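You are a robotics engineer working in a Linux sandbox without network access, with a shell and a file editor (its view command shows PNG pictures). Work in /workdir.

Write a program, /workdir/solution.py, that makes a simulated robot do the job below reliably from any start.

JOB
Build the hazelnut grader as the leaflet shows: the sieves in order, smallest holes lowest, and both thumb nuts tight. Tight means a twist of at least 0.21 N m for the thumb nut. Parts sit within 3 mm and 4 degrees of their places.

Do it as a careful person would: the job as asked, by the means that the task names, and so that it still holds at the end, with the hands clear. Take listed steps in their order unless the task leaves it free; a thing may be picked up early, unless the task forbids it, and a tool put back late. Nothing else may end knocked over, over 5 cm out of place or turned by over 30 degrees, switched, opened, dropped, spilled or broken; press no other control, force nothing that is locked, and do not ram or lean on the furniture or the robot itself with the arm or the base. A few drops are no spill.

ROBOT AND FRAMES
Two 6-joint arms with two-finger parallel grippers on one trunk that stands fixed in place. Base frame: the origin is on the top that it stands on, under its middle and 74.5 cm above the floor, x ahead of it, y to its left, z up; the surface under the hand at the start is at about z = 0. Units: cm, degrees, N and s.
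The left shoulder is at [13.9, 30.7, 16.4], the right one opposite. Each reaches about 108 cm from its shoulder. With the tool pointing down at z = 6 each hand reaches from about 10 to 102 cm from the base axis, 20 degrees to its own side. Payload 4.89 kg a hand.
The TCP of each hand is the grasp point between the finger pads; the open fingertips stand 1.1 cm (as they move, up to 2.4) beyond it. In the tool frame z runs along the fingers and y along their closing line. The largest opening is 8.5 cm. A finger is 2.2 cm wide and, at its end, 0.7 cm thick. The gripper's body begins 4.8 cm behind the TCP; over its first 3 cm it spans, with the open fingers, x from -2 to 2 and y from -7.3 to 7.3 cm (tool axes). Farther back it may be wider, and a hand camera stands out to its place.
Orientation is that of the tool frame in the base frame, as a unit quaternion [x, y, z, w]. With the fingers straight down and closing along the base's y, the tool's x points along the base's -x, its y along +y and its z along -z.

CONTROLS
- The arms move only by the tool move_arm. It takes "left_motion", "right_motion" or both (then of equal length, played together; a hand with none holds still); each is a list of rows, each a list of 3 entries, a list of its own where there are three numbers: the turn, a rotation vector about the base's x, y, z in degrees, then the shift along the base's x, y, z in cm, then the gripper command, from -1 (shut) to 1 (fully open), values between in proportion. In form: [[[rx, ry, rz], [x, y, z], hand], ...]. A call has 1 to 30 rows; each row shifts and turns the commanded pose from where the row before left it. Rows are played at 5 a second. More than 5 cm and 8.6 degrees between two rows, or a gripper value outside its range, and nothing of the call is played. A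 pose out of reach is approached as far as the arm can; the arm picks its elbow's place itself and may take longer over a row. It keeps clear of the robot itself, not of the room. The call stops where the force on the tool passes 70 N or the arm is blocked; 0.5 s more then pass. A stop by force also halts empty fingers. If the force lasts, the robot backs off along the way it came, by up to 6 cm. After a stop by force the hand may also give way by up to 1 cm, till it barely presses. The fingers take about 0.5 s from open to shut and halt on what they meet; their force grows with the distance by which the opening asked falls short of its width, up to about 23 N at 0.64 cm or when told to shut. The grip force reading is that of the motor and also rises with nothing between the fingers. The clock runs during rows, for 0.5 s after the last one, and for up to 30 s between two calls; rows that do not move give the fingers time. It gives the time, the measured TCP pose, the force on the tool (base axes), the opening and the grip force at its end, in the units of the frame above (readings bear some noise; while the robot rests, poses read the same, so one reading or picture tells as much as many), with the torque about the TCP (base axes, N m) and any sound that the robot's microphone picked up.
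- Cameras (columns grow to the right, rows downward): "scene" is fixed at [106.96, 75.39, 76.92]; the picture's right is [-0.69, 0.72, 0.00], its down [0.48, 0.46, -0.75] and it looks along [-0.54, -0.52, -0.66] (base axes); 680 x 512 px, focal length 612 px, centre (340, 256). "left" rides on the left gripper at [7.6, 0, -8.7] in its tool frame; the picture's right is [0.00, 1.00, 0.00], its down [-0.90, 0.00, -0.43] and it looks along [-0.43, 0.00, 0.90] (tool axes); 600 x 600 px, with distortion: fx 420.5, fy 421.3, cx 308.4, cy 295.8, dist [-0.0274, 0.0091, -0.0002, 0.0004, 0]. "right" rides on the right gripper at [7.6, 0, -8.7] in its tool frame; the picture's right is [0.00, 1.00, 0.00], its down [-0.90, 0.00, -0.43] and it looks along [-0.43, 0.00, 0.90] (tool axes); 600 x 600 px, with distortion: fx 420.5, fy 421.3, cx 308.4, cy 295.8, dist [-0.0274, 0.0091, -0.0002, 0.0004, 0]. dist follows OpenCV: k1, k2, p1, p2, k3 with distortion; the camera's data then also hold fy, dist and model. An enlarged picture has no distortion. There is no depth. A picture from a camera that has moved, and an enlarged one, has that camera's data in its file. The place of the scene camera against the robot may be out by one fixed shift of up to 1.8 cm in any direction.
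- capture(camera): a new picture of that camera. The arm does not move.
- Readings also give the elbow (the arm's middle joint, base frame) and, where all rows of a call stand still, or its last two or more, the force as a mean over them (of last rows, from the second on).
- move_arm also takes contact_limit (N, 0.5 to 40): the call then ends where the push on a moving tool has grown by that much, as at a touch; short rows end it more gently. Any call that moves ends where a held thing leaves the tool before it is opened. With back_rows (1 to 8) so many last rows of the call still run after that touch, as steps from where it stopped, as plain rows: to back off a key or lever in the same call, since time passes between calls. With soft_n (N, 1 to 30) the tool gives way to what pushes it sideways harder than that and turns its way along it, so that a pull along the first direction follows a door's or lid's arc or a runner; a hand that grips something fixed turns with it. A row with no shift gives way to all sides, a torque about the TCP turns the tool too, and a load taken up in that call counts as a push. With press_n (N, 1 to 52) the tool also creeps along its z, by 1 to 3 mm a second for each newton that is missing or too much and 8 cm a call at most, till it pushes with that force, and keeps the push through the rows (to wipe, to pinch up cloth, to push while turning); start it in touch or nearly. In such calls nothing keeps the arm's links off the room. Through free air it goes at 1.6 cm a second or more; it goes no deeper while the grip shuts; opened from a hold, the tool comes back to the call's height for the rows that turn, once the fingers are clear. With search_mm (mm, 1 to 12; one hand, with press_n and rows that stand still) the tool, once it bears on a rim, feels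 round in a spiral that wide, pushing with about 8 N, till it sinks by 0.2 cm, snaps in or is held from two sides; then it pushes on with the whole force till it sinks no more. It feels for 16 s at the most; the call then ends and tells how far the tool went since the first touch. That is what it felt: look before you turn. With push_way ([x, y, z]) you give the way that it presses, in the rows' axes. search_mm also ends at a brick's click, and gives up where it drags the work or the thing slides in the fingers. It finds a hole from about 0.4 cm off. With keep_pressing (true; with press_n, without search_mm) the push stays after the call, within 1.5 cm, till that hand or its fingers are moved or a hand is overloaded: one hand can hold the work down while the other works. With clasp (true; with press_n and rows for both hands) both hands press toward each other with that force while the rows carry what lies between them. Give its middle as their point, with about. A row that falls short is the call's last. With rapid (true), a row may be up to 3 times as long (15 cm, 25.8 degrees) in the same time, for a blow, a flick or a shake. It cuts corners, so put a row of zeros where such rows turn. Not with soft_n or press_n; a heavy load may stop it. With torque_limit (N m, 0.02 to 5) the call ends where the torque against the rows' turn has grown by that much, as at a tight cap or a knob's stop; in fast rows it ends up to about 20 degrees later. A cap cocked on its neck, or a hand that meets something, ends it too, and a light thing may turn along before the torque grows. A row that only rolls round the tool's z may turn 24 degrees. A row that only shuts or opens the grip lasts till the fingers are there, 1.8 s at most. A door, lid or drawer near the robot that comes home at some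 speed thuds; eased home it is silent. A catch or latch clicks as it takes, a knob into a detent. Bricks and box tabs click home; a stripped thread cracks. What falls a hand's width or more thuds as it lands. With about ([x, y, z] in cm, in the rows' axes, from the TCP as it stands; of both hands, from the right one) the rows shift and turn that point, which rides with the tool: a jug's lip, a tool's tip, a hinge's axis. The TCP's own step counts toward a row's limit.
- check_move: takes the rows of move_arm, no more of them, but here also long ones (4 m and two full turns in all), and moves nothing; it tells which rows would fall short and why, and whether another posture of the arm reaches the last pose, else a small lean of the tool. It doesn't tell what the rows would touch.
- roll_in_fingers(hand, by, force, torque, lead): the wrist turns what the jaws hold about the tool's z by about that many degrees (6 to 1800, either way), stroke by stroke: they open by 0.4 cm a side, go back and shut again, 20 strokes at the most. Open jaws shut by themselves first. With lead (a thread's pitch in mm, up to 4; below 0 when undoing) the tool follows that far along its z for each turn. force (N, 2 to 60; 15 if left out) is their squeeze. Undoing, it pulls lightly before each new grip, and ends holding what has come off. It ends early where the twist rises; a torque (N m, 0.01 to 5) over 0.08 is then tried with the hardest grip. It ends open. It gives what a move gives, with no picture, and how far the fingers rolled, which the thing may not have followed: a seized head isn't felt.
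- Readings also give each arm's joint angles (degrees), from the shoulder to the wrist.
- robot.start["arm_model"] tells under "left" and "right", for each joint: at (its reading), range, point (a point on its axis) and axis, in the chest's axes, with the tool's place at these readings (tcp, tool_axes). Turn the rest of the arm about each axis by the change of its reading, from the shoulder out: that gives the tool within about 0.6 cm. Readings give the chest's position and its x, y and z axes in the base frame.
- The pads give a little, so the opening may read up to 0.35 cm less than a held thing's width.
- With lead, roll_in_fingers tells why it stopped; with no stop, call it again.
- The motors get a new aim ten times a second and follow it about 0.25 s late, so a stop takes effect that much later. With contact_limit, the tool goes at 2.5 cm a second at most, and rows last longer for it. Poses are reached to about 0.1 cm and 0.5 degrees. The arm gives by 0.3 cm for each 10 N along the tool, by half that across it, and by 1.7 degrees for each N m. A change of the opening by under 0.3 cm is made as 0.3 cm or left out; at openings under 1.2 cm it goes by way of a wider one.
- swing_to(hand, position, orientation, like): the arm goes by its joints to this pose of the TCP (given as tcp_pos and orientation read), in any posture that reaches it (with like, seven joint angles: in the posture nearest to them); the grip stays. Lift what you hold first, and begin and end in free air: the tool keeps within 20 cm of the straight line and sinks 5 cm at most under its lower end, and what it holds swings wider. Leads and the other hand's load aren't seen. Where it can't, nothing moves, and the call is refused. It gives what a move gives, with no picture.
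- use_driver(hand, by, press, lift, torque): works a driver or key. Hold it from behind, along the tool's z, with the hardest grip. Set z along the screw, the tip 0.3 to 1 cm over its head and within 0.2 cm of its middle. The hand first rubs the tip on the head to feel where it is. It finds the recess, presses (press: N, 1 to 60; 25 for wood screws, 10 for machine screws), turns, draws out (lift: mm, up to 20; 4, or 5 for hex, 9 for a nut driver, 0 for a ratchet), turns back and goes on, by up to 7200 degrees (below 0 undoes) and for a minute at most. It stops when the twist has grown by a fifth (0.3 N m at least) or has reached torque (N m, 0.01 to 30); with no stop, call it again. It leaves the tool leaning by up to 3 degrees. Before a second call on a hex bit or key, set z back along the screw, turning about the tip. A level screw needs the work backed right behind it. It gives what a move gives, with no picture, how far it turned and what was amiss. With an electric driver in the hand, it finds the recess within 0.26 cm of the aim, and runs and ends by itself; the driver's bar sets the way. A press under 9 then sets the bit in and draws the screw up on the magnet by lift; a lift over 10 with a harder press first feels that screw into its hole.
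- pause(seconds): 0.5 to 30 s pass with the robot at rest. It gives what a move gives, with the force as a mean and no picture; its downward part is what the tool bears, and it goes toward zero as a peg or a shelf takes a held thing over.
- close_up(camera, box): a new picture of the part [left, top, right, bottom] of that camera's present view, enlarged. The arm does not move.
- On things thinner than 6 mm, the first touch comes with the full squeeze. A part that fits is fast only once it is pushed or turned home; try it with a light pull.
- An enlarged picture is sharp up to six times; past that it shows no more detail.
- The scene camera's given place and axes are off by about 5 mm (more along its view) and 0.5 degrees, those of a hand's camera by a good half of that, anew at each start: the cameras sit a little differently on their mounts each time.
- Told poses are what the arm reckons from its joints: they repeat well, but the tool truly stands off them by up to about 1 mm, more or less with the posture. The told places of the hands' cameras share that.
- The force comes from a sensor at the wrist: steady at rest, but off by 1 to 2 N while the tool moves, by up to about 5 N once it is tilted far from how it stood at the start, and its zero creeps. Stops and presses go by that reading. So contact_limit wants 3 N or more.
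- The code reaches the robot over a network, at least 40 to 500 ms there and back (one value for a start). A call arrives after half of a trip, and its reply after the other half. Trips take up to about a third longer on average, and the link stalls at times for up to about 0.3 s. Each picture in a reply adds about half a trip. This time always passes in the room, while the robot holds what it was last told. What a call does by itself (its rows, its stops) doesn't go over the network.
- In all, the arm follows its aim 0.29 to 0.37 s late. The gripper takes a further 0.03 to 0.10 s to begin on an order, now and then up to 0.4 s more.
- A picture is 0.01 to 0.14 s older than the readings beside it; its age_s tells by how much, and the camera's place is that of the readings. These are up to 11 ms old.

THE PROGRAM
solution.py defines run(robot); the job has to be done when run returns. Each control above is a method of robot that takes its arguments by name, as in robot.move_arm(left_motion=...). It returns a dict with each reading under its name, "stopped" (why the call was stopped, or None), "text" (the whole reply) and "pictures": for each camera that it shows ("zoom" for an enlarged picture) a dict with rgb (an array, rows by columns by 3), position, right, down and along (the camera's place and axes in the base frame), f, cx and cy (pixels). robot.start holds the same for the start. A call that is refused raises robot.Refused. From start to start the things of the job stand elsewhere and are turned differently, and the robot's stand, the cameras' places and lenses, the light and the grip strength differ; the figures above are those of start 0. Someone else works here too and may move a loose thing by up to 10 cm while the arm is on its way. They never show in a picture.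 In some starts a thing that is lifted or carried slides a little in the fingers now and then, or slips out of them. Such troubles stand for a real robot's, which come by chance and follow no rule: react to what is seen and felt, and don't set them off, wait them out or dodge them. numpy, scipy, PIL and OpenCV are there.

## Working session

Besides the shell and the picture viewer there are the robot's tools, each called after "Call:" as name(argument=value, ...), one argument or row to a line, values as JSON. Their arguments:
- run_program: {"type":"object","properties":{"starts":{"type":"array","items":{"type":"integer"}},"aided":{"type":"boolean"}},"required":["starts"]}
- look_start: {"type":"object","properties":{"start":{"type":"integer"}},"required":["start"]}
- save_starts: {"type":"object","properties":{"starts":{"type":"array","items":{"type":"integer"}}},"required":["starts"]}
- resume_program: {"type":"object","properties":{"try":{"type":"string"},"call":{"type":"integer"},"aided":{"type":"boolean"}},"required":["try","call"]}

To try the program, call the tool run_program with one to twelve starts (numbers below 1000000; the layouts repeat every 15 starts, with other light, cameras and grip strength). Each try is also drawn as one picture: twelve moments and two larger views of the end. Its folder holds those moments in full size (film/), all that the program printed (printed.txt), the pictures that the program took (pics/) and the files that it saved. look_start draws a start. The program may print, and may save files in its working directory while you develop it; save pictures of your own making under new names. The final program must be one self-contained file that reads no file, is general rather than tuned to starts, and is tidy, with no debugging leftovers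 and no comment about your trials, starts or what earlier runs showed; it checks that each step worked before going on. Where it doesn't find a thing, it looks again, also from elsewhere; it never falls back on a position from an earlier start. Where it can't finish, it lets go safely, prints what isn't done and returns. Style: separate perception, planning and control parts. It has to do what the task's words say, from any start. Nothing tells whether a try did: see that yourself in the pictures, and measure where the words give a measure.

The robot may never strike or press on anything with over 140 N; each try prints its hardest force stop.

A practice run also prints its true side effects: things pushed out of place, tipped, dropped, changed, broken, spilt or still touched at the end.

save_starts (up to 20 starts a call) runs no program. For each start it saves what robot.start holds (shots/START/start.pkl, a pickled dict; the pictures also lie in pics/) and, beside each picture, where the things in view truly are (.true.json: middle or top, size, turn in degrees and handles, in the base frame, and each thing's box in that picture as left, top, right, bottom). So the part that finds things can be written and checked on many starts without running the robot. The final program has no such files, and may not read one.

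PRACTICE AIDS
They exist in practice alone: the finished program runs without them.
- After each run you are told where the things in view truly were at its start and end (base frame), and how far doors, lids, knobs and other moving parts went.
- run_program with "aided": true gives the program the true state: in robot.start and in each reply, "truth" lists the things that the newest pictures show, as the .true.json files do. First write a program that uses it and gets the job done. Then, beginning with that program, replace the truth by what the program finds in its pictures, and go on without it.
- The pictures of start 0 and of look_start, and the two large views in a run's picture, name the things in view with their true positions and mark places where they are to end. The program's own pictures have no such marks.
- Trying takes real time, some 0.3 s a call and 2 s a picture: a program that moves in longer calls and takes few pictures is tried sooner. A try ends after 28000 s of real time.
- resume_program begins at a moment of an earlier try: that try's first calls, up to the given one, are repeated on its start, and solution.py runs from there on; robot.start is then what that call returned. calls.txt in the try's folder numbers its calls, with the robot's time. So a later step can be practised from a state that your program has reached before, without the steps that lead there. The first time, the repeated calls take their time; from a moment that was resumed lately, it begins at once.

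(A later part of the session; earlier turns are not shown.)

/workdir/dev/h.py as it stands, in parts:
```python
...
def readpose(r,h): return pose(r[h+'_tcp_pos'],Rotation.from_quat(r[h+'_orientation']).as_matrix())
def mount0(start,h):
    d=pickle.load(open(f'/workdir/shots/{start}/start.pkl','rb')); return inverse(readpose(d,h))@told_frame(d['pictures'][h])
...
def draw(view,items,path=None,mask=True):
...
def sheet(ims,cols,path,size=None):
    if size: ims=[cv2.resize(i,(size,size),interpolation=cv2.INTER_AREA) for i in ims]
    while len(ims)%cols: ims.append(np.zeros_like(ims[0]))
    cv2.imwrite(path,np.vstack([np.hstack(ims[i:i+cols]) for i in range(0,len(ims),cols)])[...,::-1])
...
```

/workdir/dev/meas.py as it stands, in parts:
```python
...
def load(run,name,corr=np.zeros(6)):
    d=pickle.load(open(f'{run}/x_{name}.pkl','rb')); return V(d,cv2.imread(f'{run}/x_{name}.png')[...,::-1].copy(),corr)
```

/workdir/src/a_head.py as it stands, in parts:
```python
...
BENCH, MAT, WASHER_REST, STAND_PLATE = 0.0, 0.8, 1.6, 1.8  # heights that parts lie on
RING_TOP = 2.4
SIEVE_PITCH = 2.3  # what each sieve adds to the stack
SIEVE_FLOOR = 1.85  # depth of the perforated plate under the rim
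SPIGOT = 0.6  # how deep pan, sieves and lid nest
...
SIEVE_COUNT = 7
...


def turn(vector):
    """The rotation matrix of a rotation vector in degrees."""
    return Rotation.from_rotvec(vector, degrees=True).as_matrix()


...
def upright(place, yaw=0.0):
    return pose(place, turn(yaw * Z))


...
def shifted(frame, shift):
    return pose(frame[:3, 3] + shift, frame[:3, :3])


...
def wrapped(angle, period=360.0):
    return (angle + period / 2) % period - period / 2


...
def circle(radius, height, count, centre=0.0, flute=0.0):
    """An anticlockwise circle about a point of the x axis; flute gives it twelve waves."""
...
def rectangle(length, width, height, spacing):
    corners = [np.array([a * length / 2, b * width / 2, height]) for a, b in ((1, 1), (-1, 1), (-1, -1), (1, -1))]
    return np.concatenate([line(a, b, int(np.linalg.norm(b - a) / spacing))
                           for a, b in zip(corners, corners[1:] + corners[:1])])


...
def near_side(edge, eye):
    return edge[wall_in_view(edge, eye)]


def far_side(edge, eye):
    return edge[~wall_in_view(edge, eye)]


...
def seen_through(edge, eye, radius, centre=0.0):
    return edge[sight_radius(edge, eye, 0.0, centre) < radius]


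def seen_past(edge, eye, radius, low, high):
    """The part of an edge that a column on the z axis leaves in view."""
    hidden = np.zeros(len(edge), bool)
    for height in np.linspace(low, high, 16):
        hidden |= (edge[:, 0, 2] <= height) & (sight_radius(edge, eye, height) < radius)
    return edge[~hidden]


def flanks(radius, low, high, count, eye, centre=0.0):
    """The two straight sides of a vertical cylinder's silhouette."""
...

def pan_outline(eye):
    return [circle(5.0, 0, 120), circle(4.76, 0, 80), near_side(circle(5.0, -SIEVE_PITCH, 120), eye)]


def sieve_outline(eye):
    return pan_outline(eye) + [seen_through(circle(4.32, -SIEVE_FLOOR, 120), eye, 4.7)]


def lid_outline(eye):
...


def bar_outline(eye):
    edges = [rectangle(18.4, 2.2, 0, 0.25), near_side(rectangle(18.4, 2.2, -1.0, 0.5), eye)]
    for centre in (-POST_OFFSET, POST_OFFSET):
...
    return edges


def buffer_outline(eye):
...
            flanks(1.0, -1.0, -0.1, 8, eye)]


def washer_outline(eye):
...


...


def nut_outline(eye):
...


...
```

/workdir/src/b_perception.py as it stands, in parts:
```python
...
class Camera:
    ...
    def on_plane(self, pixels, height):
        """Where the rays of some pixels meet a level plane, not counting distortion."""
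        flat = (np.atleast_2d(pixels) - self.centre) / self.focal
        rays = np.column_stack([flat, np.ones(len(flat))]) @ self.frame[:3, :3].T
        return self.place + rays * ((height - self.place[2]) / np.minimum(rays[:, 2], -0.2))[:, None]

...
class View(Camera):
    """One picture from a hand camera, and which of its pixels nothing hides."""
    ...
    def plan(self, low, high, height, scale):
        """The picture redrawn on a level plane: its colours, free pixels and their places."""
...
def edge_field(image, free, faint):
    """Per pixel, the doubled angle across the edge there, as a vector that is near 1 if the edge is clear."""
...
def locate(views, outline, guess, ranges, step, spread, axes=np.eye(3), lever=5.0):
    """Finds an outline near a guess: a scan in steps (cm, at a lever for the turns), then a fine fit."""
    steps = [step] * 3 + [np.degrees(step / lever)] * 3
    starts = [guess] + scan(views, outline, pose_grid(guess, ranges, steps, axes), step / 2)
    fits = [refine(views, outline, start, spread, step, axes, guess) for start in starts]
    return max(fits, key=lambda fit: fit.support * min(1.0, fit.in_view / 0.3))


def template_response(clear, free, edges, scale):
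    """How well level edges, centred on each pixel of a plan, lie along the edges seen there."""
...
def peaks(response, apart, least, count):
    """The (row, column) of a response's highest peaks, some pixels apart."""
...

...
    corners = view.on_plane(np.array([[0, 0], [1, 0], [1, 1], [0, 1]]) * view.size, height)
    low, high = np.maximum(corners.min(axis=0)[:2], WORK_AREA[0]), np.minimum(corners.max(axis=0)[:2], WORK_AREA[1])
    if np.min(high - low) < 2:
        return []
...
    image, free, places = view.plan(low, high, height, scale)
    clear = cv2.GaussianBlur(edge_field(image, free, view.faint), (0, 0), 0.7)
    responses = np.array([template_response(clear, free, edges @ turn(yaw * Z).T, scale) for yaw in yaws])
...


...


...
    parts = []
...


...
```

View /workdir/tmp/m.png

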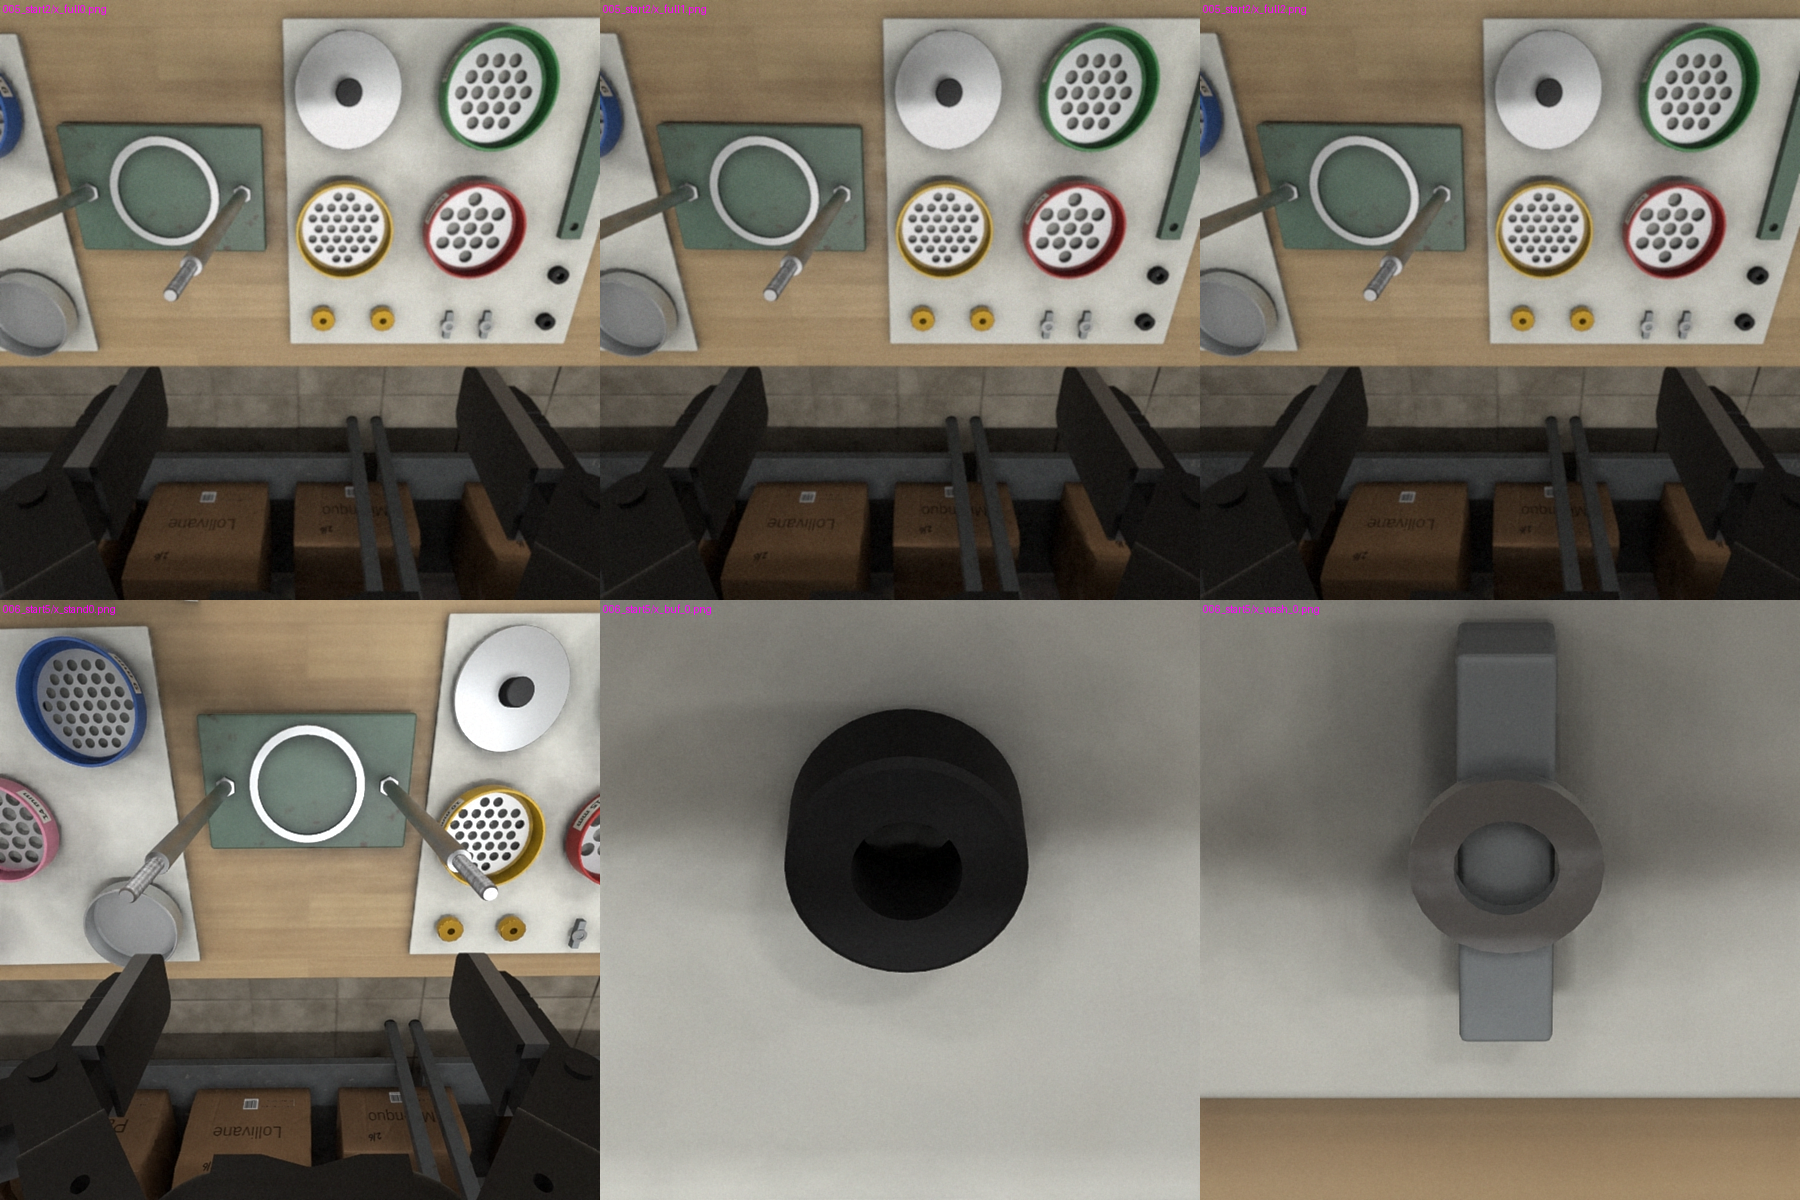

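```bash
cd /workdir && python - <<'E'
import re
p='src/a_head.py'; s=open(p).read()
i=s.index('def pan_outline'); 
s=s[:i]+'''def pan_outline(eye):
    return [circle(5.0, 0, 120), circle(4.76, 0, 80), near_side(circle(5.0, -SIEVE_PITCH, 120), eye)]


def sieve_outline(eye):
    return pan_outline(eye) + [seen_through(circle(4.32, -SIEVE_FLOOR, 120), eye, 4.7)]


def lid_outline(eye):
    disc = np.concatenate([circle(4.97, -1.72, 120), near_side(circle(4.97, -2.2, 60), eye)])
    return [seen_past(disc, eye, 1.3, -1.7, 0), far_side(circle(1.2, -0.15, 60), eye),
            near_side(circle(1.2, -1.72, 60), eye), flanks(1.2, -1.6, -0.2, 8, eye)]


def bar_outline(eye):
    edges = [rectangle(18.4, 2.2, 0, 0.25), near_side(rectangle(18.4, 2.2, -1.0, 0.5), eye)]
    for centre in (-POST_OFFSET, POST_OFFSET):
        edges += [circle(0.49, 0, 36, centre), seen_through(circle(0.49, -1.0, 24, centre), eye, 0.45, centre)]
    return edges


def buffer_outline(eye):
    return [far_side(circle(1.0, -0.075, 90), eye), circle(0.454, 0, 36), near_side(circle(1.0, -1.03, 90), eye),
            flanks(1.0, -1.0, -0.1, 8, eye)]


def washer_outline(eye):
    return [circle(0.8, 0, 80), circle(0.434, 0, 60), near_side(circle(0.8, -0.17, 40), eye),
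            seen_through(circle(0.434, -0.17, 30), eye, 0.39)]


def washer_rest_outline(eye):
    """The narrow block that a washer lies on, in the washer's frame."""
    return [seen_past(rectangle(3.6, 0.8, -0.2, 0.1), eye, 0.9, -0.2, 0)]


def nut_outline(eye):
    return [circle(1.403, -0.075, 144, flute=0.022), circle(0.435, 0, 48, flute=0.022),
            near_side(circle(1.403, -1.17, 96, flute=0.022), eye)]


def post_outline(eye, covered_to=POST_SHOULDER):
    """A post's threaded end, about the middle of its tip, above whatever is already on it."""
    return [circle(0.3, 0, 32), far_side(circle(0.395, -0.19, 32), eye),
            flanks(0.395, covered_to + 0.1 - POST_TIP, -0.25, 24, eye)]


def stand_outline(eye, stack_top=0.0):
    """The stand about the middle of its foot, with a stack of the given height on it."""
    edges = [rectangle(19.85, 12.65, STAND_PLATE - 0.05, 0.7)]
    for centre in (-POST_OFFSET, POST_OFFSET):
        edges += [flanks(POST_RADIUS, 3.0, POST_SHOULDER - 0.2, 30, eye, centre),
                  flanks(0.395, POST_SHOULDER + 0.3, POST_TIP - 0.25, 12, eye, centre),
                  circle(0.3, POST_TIP, 8, centre)]
    if stack_top > RING_TOP:
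        return [seen_past(edge, eye, 5.2, RING_TOP, stack_top) for edge in edges]
    return edges + [circle(5.42, RING_TOP, 80), circle(4.7, RING_TOP, 80)]


@dataclass(frozen=True)
class Kind:
    """What is known of one kind of part."""
    name: str
    outline: Callable
    height: float
    radius: float
    grip_width: float = 0.0  # the opening when it is held
    grip_depth: float = 0.0  # how far the fingertips reach under its top
    period: float = 0.0  # the yaw after which its outline repeats; 0 if it is round
    rests: tuple = (MAT, BENCH)

    @property
    def small(self):
        return self.radius < 2


STAND = Kind("stand", stand_outline, 0.0, 10.0, period=180.0, rests=(BENCH,))
PAN = Kind("catch pan", pan_outline, 2.9, 5.0, 0.4, 1.4)
SIEVE = Kind("sieve", sieve_outline, 2.9, 5.0, 0.4, 1.4)
LID = Kind("lid", lid_outline, 2.7, 5.0, 2.4, 1.4)
BAR = Kind("clamp bar", bar_outline, 1.0, 9.3, 2.2, 0.75, period=180.0)
BUFFER = Kind("rubber buffer", buffer_outline, 1.1, 1.0, 2.0, 0.85)
WASHER = Kind("washer", washer_outline, 0.17, 0.8, 1.6, 0.55, rests=(WASHER_REST, MAT, BENCH))
NUT = Kind("thumb nut", nut_outline, 1.4, 1.4, 2.8, 1.05, period=30.0)


@dataclass(eq=False)
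class Part:
    kind: Kind
    frame: np.ndarray
    support: float = 1.0
    holes: float = 0.0  # a sieve's hole diameter
'''
s=s.replace("POST_OFFSET, POST_SHOULDER, POST_TIP = 7.8, 22.1, 26.1","POST_OFFSET, POST_RADIUS, POST_SHOULDER, POST_TIP = 7.8, 0.65, 22.1, 26.1")
s=s.replace("SIEVE_COUNT = 7\n","SIEVE_COUNT = 7\nWORK_AREA = np.array([[20.0, -50.0], [78.0, 80.0]])  # where parts are looked for\n")
open(p,'w').write(s)
p='src/b_perception.py'; s=open(p).read()
i=s.index('def spot(')
s=s[:i]+'''def spot(view, kind, count=12):
    """Upright poses at which the level edges of a kind of part show anywhere in a view."""
    edges = np.concatenate(kind.outline(1000 * Z))
    level = edges[0, 0, 2]
    edges = edges[np.abs(edges[:, 0, 2] - level) < 0.1]
    height = kind.rests[0] + kind.height + level
    corners = view.on_plane(np.array([[0, 0], [1, 0], [1, 1], [0, 1]]) * view.size, height)
    low, high = np.maximum(corners.min(axis=0)[:2], WORK_AREA[0]), np.minimum(corners.max(axis=0)[:2], WORK_AREA[1])
    if np.min(high - low) < 2:
        return []
    scale, yaws = (18.0, [0.0]) if kind.small else (5.0, np.arange(0, kind.period + 0.1, 2.0))
    image, free, places = view.plan(low, high, height, scale)
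    clear = cv2.GaussianBlur(edge_field(image, free, view.faint), (0, 0), 0.7)
    responses = np.array([template_response(clear, free, edges @ turn(yaw * Z).T, scale) for yaw in yaws])
    return [upright(places[cell] - level * Z, yaws[responses[:, cell[0], cell[1]].argmax()])
            for cell in peaks(responses.max(axis=0), kind.radius * scale, 0.08, count)]


def fit_resting(views, kind, guess, reach, turn_reach=4.0):
    """Fits a part that lies level, some way (cm, degrees) from a guess at the most."""
    step = 0.05 if kind.small else 0.12
    turns = kind.period / 2 if kind.small else turn_reach * bool(kind.period)
    return locate(views, kind.outline, guess, (reach, reach, 0, 0, 0, turns), step,
                  (1, 1, 0.3, 0, 0, 2 * turns), lever=kind.radius)


def parts_in(view, kind):
    """The parts of a kind that lie about in a view; sieves pass for pans here."""
    parts = []
    for guess in spot(view, kind):
        ray = guess[:3, 3] - view.place
        guesses = [shifted(guess, ray * (rest - kind.rests[0]) / ray[2]) for rest in kind.rests]
        fit = max((fit_resting([view], kind, each, 0.1 if kind.small else 0.4) for each in guesses),
                  key=lambda fit: fit.support)
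        if fit.support > 0.4 and fit.in_view > 0.6:
            parts.append(Part(kind, fit.frame, fit.support))
    return parts


def hole_pattern(view, frame):
    """The diameter of the holes in a sieve's floor and the yaw of their rows; None for a plain floor."""
    scale, centre = 40.0, frame[:3, 3] - SIEVE_FLOOR * Z
    image, free, places = view.plan(centre[:2] - 4.4, centre[:2] + 4.4, centre[2], scale)
    free &= np.linalg.norm(places - centre, axis=2) < 4.2
    clear = cv2.GaussianBlur(edge_field(image, free, view.faint), (0, 0), 0.7)
    radii, merits, layouts = np.arange(0.35, 0.9, 0.0125), [], []
    for radius in radii:
        response = template_response(clear, free, circle(radius, 0, 90), scale)
        cells = peaks(response, 1.8 * radius * scale, -1.0, 7)
        merits.append(np.mean([response[cell] for cell in cells]))
        layouts.append(np.array([places[cell][:2] @ [1, 1j] for cell in cells]))
    merits = np.array(merits)
    best = int(merits.argmax())
    near = slice(max(0, best - 2), best + 3)
    links = (layouts[best][:, None] - layouts[best][None]).ravel()
    links = links[np.abs(links) > 0]
    links = links[np.abs(links) < 1.2 * np.abs(links).min()]
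    return 2 * np.average(radii[near], weights=merits[near] ** 4), np.degrees(np.angle(np.sum(links ** 6))) / 6, merits[best]
'''
open(p,'w').write(s)
E
ls runs/006_start5/pics | head -8; head -8 runs/006_start5/calls.txt | cut -c1-200; cat runs/006_start5/pics/$(ls runs/006_start5/pics | grep json | sed -n 5p) | head -c 700; df -h /workdir | tail -1
cat > dev/t5.py <<'E'
from h import *
ims=[]
for s in range(15):
    d=pickle.load(open(f'../shots/{s}/start.pkl','rb'))
    tr=json.load(open(f'../shots/{s}/pics/000_left.true.json'))['things']+json.load(open(f'../shots/{s}/pics/000_right.true.json'))['things']
    for h in ('left','right'):
        v=View(d['pictures'][h],readpose(d,h),mount0(s,h),8.5); t=time.time(); out=[]; items=[]
        for k in (STAND,PAN,LID,BAR):
            for p in parts_in(v,k):
                c=min(tr,key=lambda t:np.hypot(*(np.array(t['centre'][:2])-p.frame[:2,3])))
                e=np.hypot(*(np.array(c['centre'][:2])-p.frame[:2,3]))
                o=f"{k.name[-4:]}>{c['name'][-5:]} e{e:.1f} z{p.frame[2,3]:.1f} s{p.support:.2f}"
                if k is PAN:
                    a,b,m=hole_pattern(v,p.frame); o+=f" d{a:.2f} y{wrapped(b-c['yaw'],60):.0f} m{m:.2f}"
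                out.append(o); items.append((k.outline,p.frame))
        print(s,h[0],'%.1fs g%.1f'%(time.time()-t,v.grain),' | '.join(out))
        if s in (0,3,7): ims.append(draw(v,items))
sheet(ims,3,'../tmp/m.png')
E
cd dev && python t5.py
```

```text
000_left.json
000_left.png
000_right.json
000_right.png
000_scene.json
000_scene.png
006_zoom.json
006_zoom.png
1 1.0 s move_arm
2 2.3 s move_arm
3 4.5 s move_arm
4 6.7 s move_arm
5 6.7 s close_up
6 10.7 s move_arm
7 10.8 s close_up
8 17.0 s move_arm
{"position": [50.88, 54.81, 40.6], "right": [1.0, -0.0012, -0.0019], "down": [-0.0002, -0.9, 0.4358], "along": [-0.0022, -0.4358, -0.9], "f": 1719.7, "cx": 297.7, "cy": 737.8, "age_s": 0.035}/dev/vda        252G  1.6G   80G   2% /
0 l 14.0s g3.7  pan>sieve e0.2 z3.6 s0.57 d1.40 y0 m0.65 |  pan>sieve e0.3 z3.6 s0.94 d1.13 y0 m0.71 |  pan>sieve e0.9 z2.9 s0.72 d0.95 y0 m0.64 |  pan>e lid e0.4 z2.8 s0.54 d0.75 y-5 m0.16 | lid>sieve e1.1 z3.6 s0.50 | lid>sieve e1.0 z3.4 s0.62 | lid>sieve e0.6 z3.5 s0.55 | lid>e lid e0.3 z3.5 s0.85 |  bar>p bar e0.3 z1.0 s0.79 |  bar>uffer e1.9 z1.0 s0.43 |  bar>b nut e4.8 z1.0 s0.41
0 r 16.3s g2.9 tand>stand e0.7 z-0.2 s0.74 |  pan>stand e1.6 z3.7 s0.46 d0.72 y-16 m0.18 |  pan>sieve e0.7 z3.0 s0.70 d0.85 y-0 m0.74 |  pan>sieve e0.9 z2.9 s0.77 d1.35 y-1 m0.50 |  pan>sieve e2.2 z3.7 s0.45 d1.03 y-0 m0.37 |  pan>h pan e1.8 z3.7 s0.45 d0.74 y6 m0.13 |  pan>sieve e0.8 z2.9 s0.47 d1.28 y-0 m0.46 |  pan>sieve e2.4 z2.9 s0.42 d0.93 y-0 m0.69 | lid>sieve e1.3 z3.5 s0.77 | lid>sieve e1.8 z3.4 s0.76 | lid>h pan e2.3 z2.7 s0.54 | lid>sieve e0.8 z3.5 s0.56 | lid>sieve e1.4 z3.5 s0.57 |  bar>h pan e7.6 z1.8 s0.48 |  bar>stand e12.9 z1.8 s0.42 |  bar>stand e5.4 z1.0 s0.41 |  bar>h pan e5.9 z1.8 s0.48 |  bar>e lid e6.5 z1.0 s0.45 |  bar>sieve e5.7 z1.0 s0.46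 |  bar>h pan e15.9 z1.8 s0.44
1 l 10.3s g2.4  pan>sieve e0.2 z3.5 s0.75 d1.43 y-0 m0.78 | lid>sieve e0.7 z3.5 s0.68 | lid>sieve e0.9 z3.5 s0.52 |  bar>p bar e0.2 z1.8 s0.94 |  bar>uffer e3.4 z1.0 s0.49 |  bar>p bar e13.9 z1.8 s0.43 |  bar>b nut e7.5 z1.8 s0.45 |  bar>asher e3.5 z1.8 s0.41 |  bar>b nut e5.3 z1.8 s0.43
1 r 13.8s g2.7 tand>stand e0.2 z0.2 s0.83 |  pan>sieve e0.3 z3.8 s0.99 d0.85 y-0 m0.74 |  pan>sieve e0.2 z3.8 s0.75 d1.35 y-1 m0.63 |  pan>h pan e1.0 z2.9 s0.46 d1.05 y19 m0.15 |  pan>sieve e1.6 z2.9 s0.42 d1.08 y-1 m0.52 | lid>sieve e0.6 z3.5 s0.51 | lid>stand e1.0 z2.5 s0.47 | lid>sieve e0.9 z3.6 s0.56 | lid>sieve e0.8 z3.5 s0.54 | lid>h pan e0.2 z2.8 s0.47 |  bar>stand e5.7 z1.8 s0.52 |  bar>sieve e7.8 z1.0 s0.47 |  bar>b nut e11.3 z1.8 s0.44 |  bar>h pan e7.9 z1.0 s0.44 |  bar>h pan e11.6 z1.8 s0.47 |  bar>h pan e14.1 z1.0 s0.45 |  bar>stand e5.0 z1.0 s0.49
2 l 16.8s g3.4  pan>sieve e0.2 z3.6 s0.53 d1.40 y-0 m0.59 |  pan>sieve e0.3 z2.9 s0.63 d0.88 y0 m0.62 |  pan>sieve e0.2 z3.7 s0.66 d1.12 y0 m0.65 |  pan>e lid e0.4 z2.9 s0.52 d1.17 y-15 m0.14 |  pan>stand e1.6 z3.7 s0.44 d0.75 y-17 m0.16 | lid>sieve e1.0 z3.6 s0.49 | lid>sieve e0.8 z3.5 s0.50 | lid>sieve e0.9 z3.6 s0.60 | lid>e lid e0.0 z2.8 s1.00 |  bar>p bar e0.3 z1.8 s0.90 |  bar>e lid e8.1 z1.0 s0.47 |  bar>sieve e7.1 z1.0 s0.45 |  bar>asher e3.6 z1.8 s0.54 |  bar>b nut e7.7 z1.8 s0.49 |  bar>stand e5.2 z1.8 s0.52
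2 r 16.4s g3.4 tand>stand e0.1 z0.1 s0.82 |  pan>sieve e0.1 z3.8 s0.95 d0.83 y-0 m0.71 |  pan>sieve e0.2 z3.7 s0.68 d1.35 y-0 m0.62 |  pan>sieve e0.3 z3.7 s0.56 d1.05 y-1 m0.39 |  pan>sieve e0.4 z3.8 s0.67 d1.25 y-0 m0.44 |  pan>h pan e0.1 z3.7 s0.73 d0.72 y5 m0.06 |  pan>stand e0.6 z2.9 s0.41 d0.72 y11 m0.13 | lid>sieve e0.7 z2.7 s0.59 | lid>sieve e0.7 z3.6 s0.69 | lid>sieve e1.2 z3.6 s0.63 | lid>sieve e1.8 z3.6 s0.49 | lid>h pan e1.0 z3.6 s0.41 |  bar>sieve e11.6 z1.8 s0.60 |  bar>h pan e7.3 z1.8 s0.54 |  bar>stand e11.2 z1.8 s0.53 |  bar>stand e5.6 z1.8 s0.48 |  bar>sieve e7.0 z1.8 s0.53 |  bar>stand e5.6 z1.8 s0.49 |  bar>sieve e6.5 z1.8 s0.42 |  bar>h pan e9.9 z1.8 s0.52 |  bar>sieve e11.1 z1.8 s0.53
3 l 14.1s g2.5  pan>sieve e0.6 z3.6 s0.77 d1.43 y0 m0.75 |  pan>sieve e0.5 z3.6 s0.70 d0.93 y0 m0.75 |  pan>e lid e1.3 z3.7 s0.48 d0.72 y30 m0.18 | lid>sieve e0.3 z2.7 s0.61 | lid>sieve e0.4 z3.5 s0.71 | lid>e lid e0.3 z2.7 s0.85 |  bar>p bar e0.6 z1.0 s0.97 |  bar>e lid e8.6 z1.8 s0.48 |  bar>uffer e2.7 z1.0 s0.44 |  bar>asher e7.4 z1.0 s0.43 |  bar>asher e3.6 z1.0 s0.48 |  bar>b nut e8.3 z1.8 s0.44 |  bar>uffer e8.3 z1.8 s0.46
3 r 14.0s g2.5  pan>sieve e0.6 z3.0 s0.54 d1.05 y-1 m0.54 |  pan>sieve e0.3 z3.6 s0.76 d1.35 y-0 m0.57 |  pan>h pan e0.3 z3.6 s0.79 d0.72 y-10 m0.04 |  pan>stand e1.2 z3.7 s0.42 d0.72 y6 m0.26 | lid>sieve e0.9 z3.5 s0.68 | lid>sieve e1.5 z3.6 s0.60 | lid>h pan e0.5 z3.6 s0.47 |  bar>h pan e9.7 z1.8 s0.49 |  bar>sieve e8.5 z1.8 s0.45 |  bar>h pan e7.3 z1.8 s0.44 |  bar>sieve e7.5 z1.0 s0.46 |  bar>h pan e13.5 z1.8 s0.45 |  bar>sieve e11.8 z1.0 s0.51
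4 l 14.5s g2.5  pan>sieve e0.2 z3.1 s0.66 d1.45 y-0 m0.74 |  pan>sieve e0.3 z3.6 s0.99 d1.15 y-0 m0.81 |  pan>sieve e0.2 z3.5 s0.77 d0.90 y0 m0.75 |  pan>e lid e0.9 z2.9 s0.49 d0.98 y-27 m0.19 | lid>sieve e0.7 z2.7 s0.57 | lid>sieve e0.7 z3.7 s0.54 | lid>sieve e1.0 z3.5 s0.52 | lid>e lid e0.3 z3.5 s0.77 |  bar>p bar e0.3 z1.7 s0.81 |  bar>uffer e2.2 z1.0 s0.41 |  bar>asher e8.1 z1.0 s0.41 |  bar>uffer e8.2 z1.0 s0.43 |  bar>e lid e8.2 z1.8 s0.44 |  bar>sieve e5.9 z1.0 s0.40
4 r 18.0s g4.0 tand>stand e0.2 z-0.1 s0.88 |  pan>stand e1.2 z3.7 s0.48 d0.74 y-17 m0.16 |  pan>sieve e0.2 z3.7 s0.76 d0.82 y0 m0.63 |  pan>sieve e0.2 z2.9 s0.65 d1.35 y0 m0.41 |  pan>h pan e0.2 z3.7 s0.71 d0.92 y13 m0.06 |  pan>sieve e1.2 z2.9 s0.42 d1.25 y0 m0.38 | lid>sieve e0.3 z3.5 s0.70 | lid>sieve e1.0 z3.5 s0.57 | lid>sieve e0.6 z2.7 s0.52 | lid>h pan e1.1 z3.6 s0.47 | lid>sieve e0.8 z3.5 s0.49 | lid>sieve e0.9 z3.5 s0.56 |  bar>sieve e10.0 z1.0 s0.57 |  bar>stand e10.7 z1.0 s0.57 |  bar>stand e14.4 z1.0 s0.46 |  bar>sieve e9.1 z1.0 s0.44 |  bar>e lid e5.7 z1.8 s0.46 |  bar>h pan e8.6 z1.0 s0.55 |  bar>b nut e6.8 z1.0 s0.56 |  bar>sieve e12.0 z1.8 s0.40
5 l 17.2s g3.2  pan>sieve e0.1 z2.9 s0.60 d1.42 y-0 m0.66 |  pan>sieve e0.2 z3.6 s0.84 d1.12 y0 m0.70 |  pan>sieve e0.2 z3.6 s0.63 d0.90 y0 m0.69 |  pan>e lid e0.7 z3.7 s0.49 d0.87 y6 m0.16 |  pan>p bar e11.7 z3.7 s0.41 d0.74 y11 m0.09 | lid>sieve e0.5 z3.5 s0.70 | lid>sieve e0.6 z3.4 s0.64 | lid>sieve e0.2 z3.4 s0.77 | lid>e lid e0.1 z2.6 s1.00 |  bar>p bar e0.2 z1.0 s0.95 |  bar>sieve e7.4 z1.0 s0.40 |  bar>uffer e2.2 z1.0 s0.41 |  bar>p bar e9.6 z1.0 s0.52 |  bar>stand e8.7 z1.8 s0.40 |  bar>b nut e7.6 z1.0 s0.48 |  bar>sieve e7.0 z1.0 s0.43 |  bar>stand e4.6 z1.0 s0.52 |  bar>sieve e7.1 z1.0 s0.45
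5 r 14.8s g2.5 tand>stand e0.6 z-0.0 s0.85 |  pan>stand e0.5 z3.7 s0.44 d0.72 y-2 m0.16 |  pan>sieve e0.5 z3.6 s0.89 d0.83 y-0 m0.62 |  pan>sieve e0.5 z3.6 s0.69 d1.30 y-1 m0.51 | lid>sieve e0.3 z3.6 s0.57 | lid>sieve e1.0 z3.6 s0.72 | lid>h pan e0.6 z2.7 s0.43 | lid>sieve e0.3 z2.7 s0.50 |  bar>b nut e5.5 z1.0 s0.59 |  bar>stand e7.6 z1.8 s0.48 |  bar>sieve e7.9 z1.0 s0.42 |  bar>h pan e6.9 z1.8 s0.47 |  bar>stand e8.6 z1.0 s0.49
6 l 12.5s g2.2  pan>sieve e0.2 z3.1 s0.80 d1.45 y0 m0.82 |  pan>sieve e1.9 z3.7 s0.43 d0.93 y0 m0.76 | lid>sieve e0.4 z3.6 s0.63 | lid>sieve e0.6 z2.7 s0.51 |  bar>p bar e0.3 z1.9 s0.95 |  bar>uffer e3.7 z1.0 s0.49 |  bar>b nut e7.6 z1.0 s0.50 |  bar>asher e4.0 z1.0 s0.44 |  bar>uffer e13.4 z1.8 s0.45 |  bar>uffer e5.1 z1.0 s0.45
6 r 15.6s g2.3  pan>sieve e0.2 z3.0 s0.55 d1.03 y-0 m0.53 |  pan>sieve e0.2 z3.6 s0.75 d1.33 y-0 m0.58 |  pan>h pan e0.1 z3.6 s0.77 d0.72 y-10 m0.04 |  pan>stand e0.4 z3.7 s0.42 d0.72 y-22 m0.17 | lid>sieve e1.2 z3.5 s0.45 | lid>sieve e0.5 z3.5 s0.70 | lid>h pan e0.2 z3.6 s0.44 |  bar>sieve e11.4 z1.8 s0.45 |  bar>h pan e7.7 z1.8 s0.42 |  bar>h pan e11.3 z1.8 s0.45
7 l 14.2s g3.9  pan>sieve e0.5 z3.0 s0.62 d1.43 y-0 m0.63 |  pan>sieve e0.5 z3.1 s0.89 d1.15 y-0 m0.72 |  pan>e lid e0.9 z2.9 s0.49 d1.09 y-27 m0.16 | lid>sieve e0.9 z3.5 s0.62 | lid>sieve e1.1 z3.6 s0.52 | lid>sieve e1.0 z3.5 s0.53 |  bar>p bar e0.5 z1.7 s0.85 |  bar>uffer e3.7 z1.0 s0.44 |  bar>p bar e14.1 z1.0 s0.43 |  bar>p bar e10.2 z1.0 s0.45 |  bar>sieve e6.7 z1.8 s0.41 |  bar>sieve e7.4 z1.8 s0.46 |  bar>sieve e6.2 z1.8 s0.43 |  bar>uffer e10.9 z1.8 s0.43
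7 r 16.0s g2.4 tand>stand e1.0 z-0.0 s0.44 |  pan>sieve e0.4 z3.6 s0.63 d1.05 y0 m0.56 |  pan>sieve e0.5 z3.6 s0.81 d1.35 y0 m0.62 |  pan>h pan e0.3 z3.1 s0.80 d0.72 y23 m0.02 |  pan>stand e0.3 z2.9 s0.47 d0.72 y13 m0.18 | lid>sieve e0.8 z3.5 s0.79 | lid>sieve e1.3 z3.5 s0.59 | lid>h pan e0.2 z3.6 s0.59 |  bar>h pan e7.4 z1.8 s0.42 |  bar>h pan e8.9 z1.8 s0.53
8 l 15.0s g2.4  pan>sieve e0.3 z2.8 s0.52 d1.40 y0 m0.66 |  pan>sieve e0.3 z2.9 s0.67 d1.12 y0 m0.73 |  pan>sieve e0.3 z2.8 s0.68 d0.90 y0 m0.69 |  pan>e lid e1.5 z2.9 s0.50 d0.92 y-15 m0.18 | lid>sieve e0.5 z3.5 s0.59 | lid>sieve e0.6 z3.5 s0.67 | lid>sieve e0.5 z2.8 s0.57 | lid>e lid e0.2 z2.7 s0.81 |  bar>p bar e0.2 z1.0 s0.85 |  bar>uffer e2.5 z1.8 s0.43 |  bar>asher e7.3 z1.8 s0.46
8 r 16.4s g2.9 tand>stand e0.2 z-0.0 s0.94 |  pan>stand e1.5 z3.7 s0.42 d0.77 y4 m0.18 |  pan>sieve e0.2 z3.6 s0.74 d0.83 y-0 m0.69 |  pan>sieve e0.4 z3.7 s0.67 d1.35 y-0 m0.48 |  pan>h pan e1.4 z2.9 s0.43 d1.33 y8 m0.09 | lid>sieve e0.6 z2.7 s0.54 | lid>sieve e1.2 z3.5 s0.75 | lid>sieve e1.1 z2.7 s0.52 | lid>sieve e0.9 z3.5 s0.46 |  bar>b nut e16.5 z1.8 s0.52 |  bar>stand e9.3 z1.0 s0.54 |  bar>h pan e7.1 z1.8 s0.45 |  bar>sieve e5.8 z1.0 s0.49 |  bar>h pan e5.9 z1.0 s0.44 |  bar>sieve e8.9 z1.8 s0.44 |  bar>b nut e6.0 z1.8 s0.47 |  bar>h pan e12.2 z1.8 s0.41 |  bar>sieve e7.6 z1.8 s0.41
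9 l 12.2s g3.3  pan>sieve e0.2 z3.7 s0.79 d1.38 y0 m0.68 |  pan>sieve e0.0 z3.8 s0.68 d0.90 y0 m0.67 | lid>sieve e0.6 z2.8 s0.61 | lid>sieve e0.9 z3.6 s0.68 |  bar>p bar e5.9 z1.0 s0.49 |  bar>asher e4.2 z1.0 s0.44
9 r 15.9s g3.8 tand>stand e0.2 z-0.1 s0.93 |  pan>sieve e0.1 z3.7 s0.77 d0.78 y-0 m0.61 |  pan>sieve e0.2 z3.7 s0.62 d1.25 y-0 m0.48 |  pan>stand e1.5 z3.7 s0.51 d0.82 y-24 m0.15 |  pan>sieve e0.3 z2.9 s0.63 d1.35 y-1 m0.53 |  pan>h pan e1.8 z3.7 s0.49 d0.72 y-2 m0.13 | lid>sieve e0.8 z2.7 s0.61 | lid>sieve e1.3 z3.5 s0.64 | lid>stand e0.1 z2.7 s0.40 | lid>sieve e0.9 z3.5 s0.65 | lid>sieve e0.8 z3.5 s0.58 | lid>h pan e1.1 z3.5 s0.55 | lid>b nut e0.7 z2.7 s0.46 |  bar>sieve e7.2 z1.0 s0.64 |  bar>sieve e12.0 z1.8 s0.52 |  bar>stand e11.5 z1.0 s0.54 |  bar>stand e8.3 z1.0 s0.60 |  bar>stand e6.1 z1.8 s0.41 |  bar>e lid e20.3 z1.8 s0.46 |  bar>h pan e12.8 z1.8 s0.44 |  bar>sieve e14.4 z1.0 s0.54
10 l 10.6s g2.4  pan>sieve e0.5 z3.6 s0.70 d1.43 y-0 m0.76 |  pan>sieve e0.5 z3.6 s0.91 d1.15 y-0 m0.81 |  pan>sieve e1.0 z2.9 s0.45 d0.95 y0 m0.74 | lid>sieve e1.1 z2.7 s0.63 | lid>sieve e1.0 z2.7 s0.57 | lid>sieve e0.4 z3.5 s0.50 |  bar>p bar e0.5 z1.8 s0.78 |  bar>uffer e4.7 z1.0 s0.46 |  bar>p bar e12.8 z1.0 s0.50 |  bar>asher e12.4 z1.0 s0.47
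10 r 12.6s g2.7  pan>sieve e0.1 z3.5 s0.75 d0.83 y0 m0.74 |  pan>stand e1.7 z3.7 s0.42 d0.78 y22 m0.20 |  pan>sieve e0.2 z3.6 s0.66 d1.35 y0 m0.59 |  pan>h pan e2.3 z3.7 s0.43 d0.80 y15 m0.13 |  pan>sieve e1.5 z3.7 s0.45 d1.25 y1 m0.61 | lid>sieve e0.7 z3.5 s0.59 | lid>sieve e1.2 z3.5 s0.59 | lid>sieve e0.2 z2.7 s0.52 | lid>h pan e0.3 z2.7 s0.52 | lid>sieve e0.6 z2.7 s0.54 |  bar>h pan e9.4 z1.0 s0.52 |  bar>stand e5.0 z1.0 s0.43 |  bar>sieve e7.3 z1.8 s0.50 |  bar>sieve e6.5 z1.0 s0.46 |  bar>sieve e16.4 z1.8 s0.51 |  bar>h pan e12.8 z1.8 s0.49 |  bar>sieve e14.8 z1.8 s0.46 |  bar>sieve e9.0 z1.8 s0.40
11 l 10.2s g3.2  pan>sieve e0.4 z3.0 s0.84 d1.42 y-0 m0.69 |  pan>sieve e0.5 z3.0 s0.61 d0.92 y0 m0.69 | lid>sieve e1.0 z3.5 s0.62 | lid>sieve e0.4 z3.4 s0.61 |  bar>p bar e5.6 z1.0 s0.67 |  bar>b nut e7.3 z1.0 s0.44 |  bar>b nut e7.3 z1.8 s0.42
11 r 14.0s g3.4 tand>stand e0.2 z-0.3 s0.84 |  pan>sieve e0.3 z3.0 s0.74 d0.85 y1 m0.71 |  pan>stand e0.9 z2.9 s0.46 d0.75 y19 m0.19 |  pan>sieve e0.4 z2.9 s0.70 d1.35 y0 m0.52 |  pan>h pan e1.4 z2.9 s0.45 d0.72 y-10 m0.13 | lid>sieve e0.8 z3.5 s0.67 | lid>stand e0.5 z3.5 s0.41 | lid>sieve e1.7 z2.8 s0.77 | lid>sieve e1.0 z3.5 s0.59 | lid>sieve e1.0 z3.5 s0.50 |  bar>sieve e11.9 z1.8 s0.46 |  bar>h pan e17.0 z1.8 s0.48 |  bar>e lid e6.3 z1.0 s0.43 |  bar>stand e10.5 z1.8 s0.60 |  bar>h pan e9.5 z1.8 s0.42 |  bar>sieve e4.6 z1.0 s0.64 |  bar>h pan e7.8 z1.8 s0.42
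12 l 13.8s g3.0  pan>sieve e0.1 z3.7 s0.72 d1.45 y0 m0.74 |  pan>sieve e0.1 z3.8 s1.00 d1.17 y0 m0.76 |  pan>sieve e0.1 z3.6 s0.80 d0.95 y-0 m0.74 |  pan>e lid e0.6 z2.8 s0.53 d0.72 y10 m0.18 | lid>sieve e0.7 z3.7 s0.56 | lid>sieve e0.8 z3.5 s0.51 | lid>sieve e0.8 z3.5 s0.55 | lid>e lid e0.1 z3.5 s0.89 |  bar>p bar e0.2 z1.8 s0.98 |  bar>e lid e8.1 z1.0 s0.50 |  bar>sieve e6.9 z1.8 s0.42 |  bar>sieve e6.4 z1.8 s0.43
12 r 17.7s g3.0 tand>stand e0.5 z-0.0 s0.82 |  pan>sieve e0.5 z3.7 s0.91 d0.85 y-1 m0.64 |  pan>sieve e0.7 z3.7 s0.54 d1.03 y-0 m0.46 |  pan>sieve e0.6 z3.7 s0.70 d1.35 y0 m0.57 |  pan>h pan e0.6 z3.7 s0.75 d0.72 y7 m0.04 |  pan>stand e1.7 z3.7 s0.45 d0.74 y-1 m0.20 |  pan>sieve e0.6 z3.7 s0.64 d1.25 y-0 m0.58 | lid>sieve e1.1 z2.7 s0.54 | lid>sieve e2.1 z3.6 s0.56 | lid>sieve e1.2 z3.5 s0.69 | lid>h pan e0.9 z3.6 s0.53 |  bar>b nut e6.4 z1.0 s0.58 |  bar>stand e7.8 z1.8 s0.48 |  bar>stand e4.2 z1.0 s0.44 |  bar>sieve e7.5 z1.8 s0.53 |  bar>h pan e9.9 z1.0 s0.42 |  bar>sieve e12.3 z1.0 s0.43
13 l 12.8s g2.6  pan>sieve e0.3 z3.2 s0.99 d1.43 y0 m0.79 |  pan>sieve e0.4 z3.1 s0.79 d0.93 y0 m0.77 | lid>sieve e0.4 z3.4 s0.67 | lid>sieve e1.0 z3.4 s0.71 |  bar>p bar e6.7 z1.0 s0.55 |  bar>b nut e7.4 z1.8 s0.40 |  bar>b nut e6.2 z1.8 s0.48 |  bar>asher e3.6 z1.0 s0.52 |  bar>uffer e17.2 z1.0 s0.50
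13 r 15.1s g2.5 tand>stand e0.0 z0.0 s0.87 |  pan>stand e1.0 z3.7 s0.44 d0.77 y26 m0.15 |  pan>sieve e0.0 z3.7 s0.88 d0.85 y0 m0.70 |  pan>sieve e1.4 z3.7 s0.41 d1.35 y0 m0.62 |  pan>h pan e0.9 z2.9 s0.48 d1.10 y-21 m0.15 | lid>stand e0.7 z2.5 s0.42 | lid>sieve e0.7 z3.5 s0.58 | lid>sieve e1.2 z3.6 s0.67 | lid>h pan e0.2 z2.8 s0.47 |  bar>stand e8.4 z0.9 s0.50 |  bar>stand e8.2 z1.8 s0.45 |  bar>b nut e6.3 z1.8 s0.51 |  bar>h pan e6.0 z1.0 s0.43 |  bar>sieve e6.3 z1.0 s0.41 |  bar>h pan e19.5 z1.0 s0.44 |  bar>sieve e6.7 z1.0 s0.41 |  bar>h pan e9.1 z1.8 s0.45
14 l 15.6s g2.6  pan>sieve e0.4 z3.6 s0.58 d1.40 y0 m0.69 |  pan>sieve e0.4 z3.7 s0.79 d1.13 y0 m0.73 |  pan>sieve e0.7 z2.9 s0.72 d0.92 y0 m0.70 |  pan>e lid e0.4 z3.7 s0.49 d0.77 y-7 m0.17 | lid>sieve e0.8 z3.6 s0.54 | lid>sieve e0.9 z3.5 s0.50 | lid>sieve e1.3 z3.5 s0.60 | lid>e lid e0.7 z2.8 s0.87 |  bar>p bar e0.2 z1.1 s0.79 |  bar>p bar e14.0 z1.8 s0.63 |  bar>p bar e10.5 z1.0 s0.46 |  bar>uffer e2.0 z1.0 s0.45 |  bar>sieve e6.0 z1.8 s0.43 |  bar>e lid e8.0 z1.8 s0.43
14 r 19.8s g3.2 tand>stand e0.4 z0.1 s0.91 |  pan>stand e0.9 z2.9 s0.45 d0.82 y24 m0.13 |  pan>sieve e0.6 z3.7 s0.82 d0.85 y1 m0.71 |  pan>sieve e1.3 z2.9 s0.71 d1.35 y0 m0.50 |  pan>sieve e1.5 z3.7 s0.41 d1.02 y0 m0.44 |  pan>h pan e1.3 z3.7 s0.43 d0.72 y-3 m0.10 |  pan>sieve e0.1 z2.9 s0.45 d1.25 y1 m0.59 |  pan>sieve e2.5 z3.7 s0.43 d0.85 y0 m0.52 | lid>stand e0.9 z2.6 s0.41 | lid>sieve e1.3 z2.7 s0.56 | lid>sieve e2.0 z3.6 s0.70 | lid>sieve e0.4 z3.5 s0.49 | lid>sieve e0.2 z3.5 s0.49 |  bar>stand e14.2 z1.8 s0.47 |  bar>stand e5.7 z1.0 s0.41 |  bar>e lid e6.2 z1.8 s0.52 |  bar>sieve e7.5 z1.8 s0.50 |  bar>sieve e6.9 z1.0 s0.47 |  bar>h pan e5.6 z1.8 s0.41 |  bar>b nut e6.7 z1.0 s0.56 |  bar>sieve e11.5 z1.8 s0.42 |  bar>stand e8.4 z1.8 s0.43
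```

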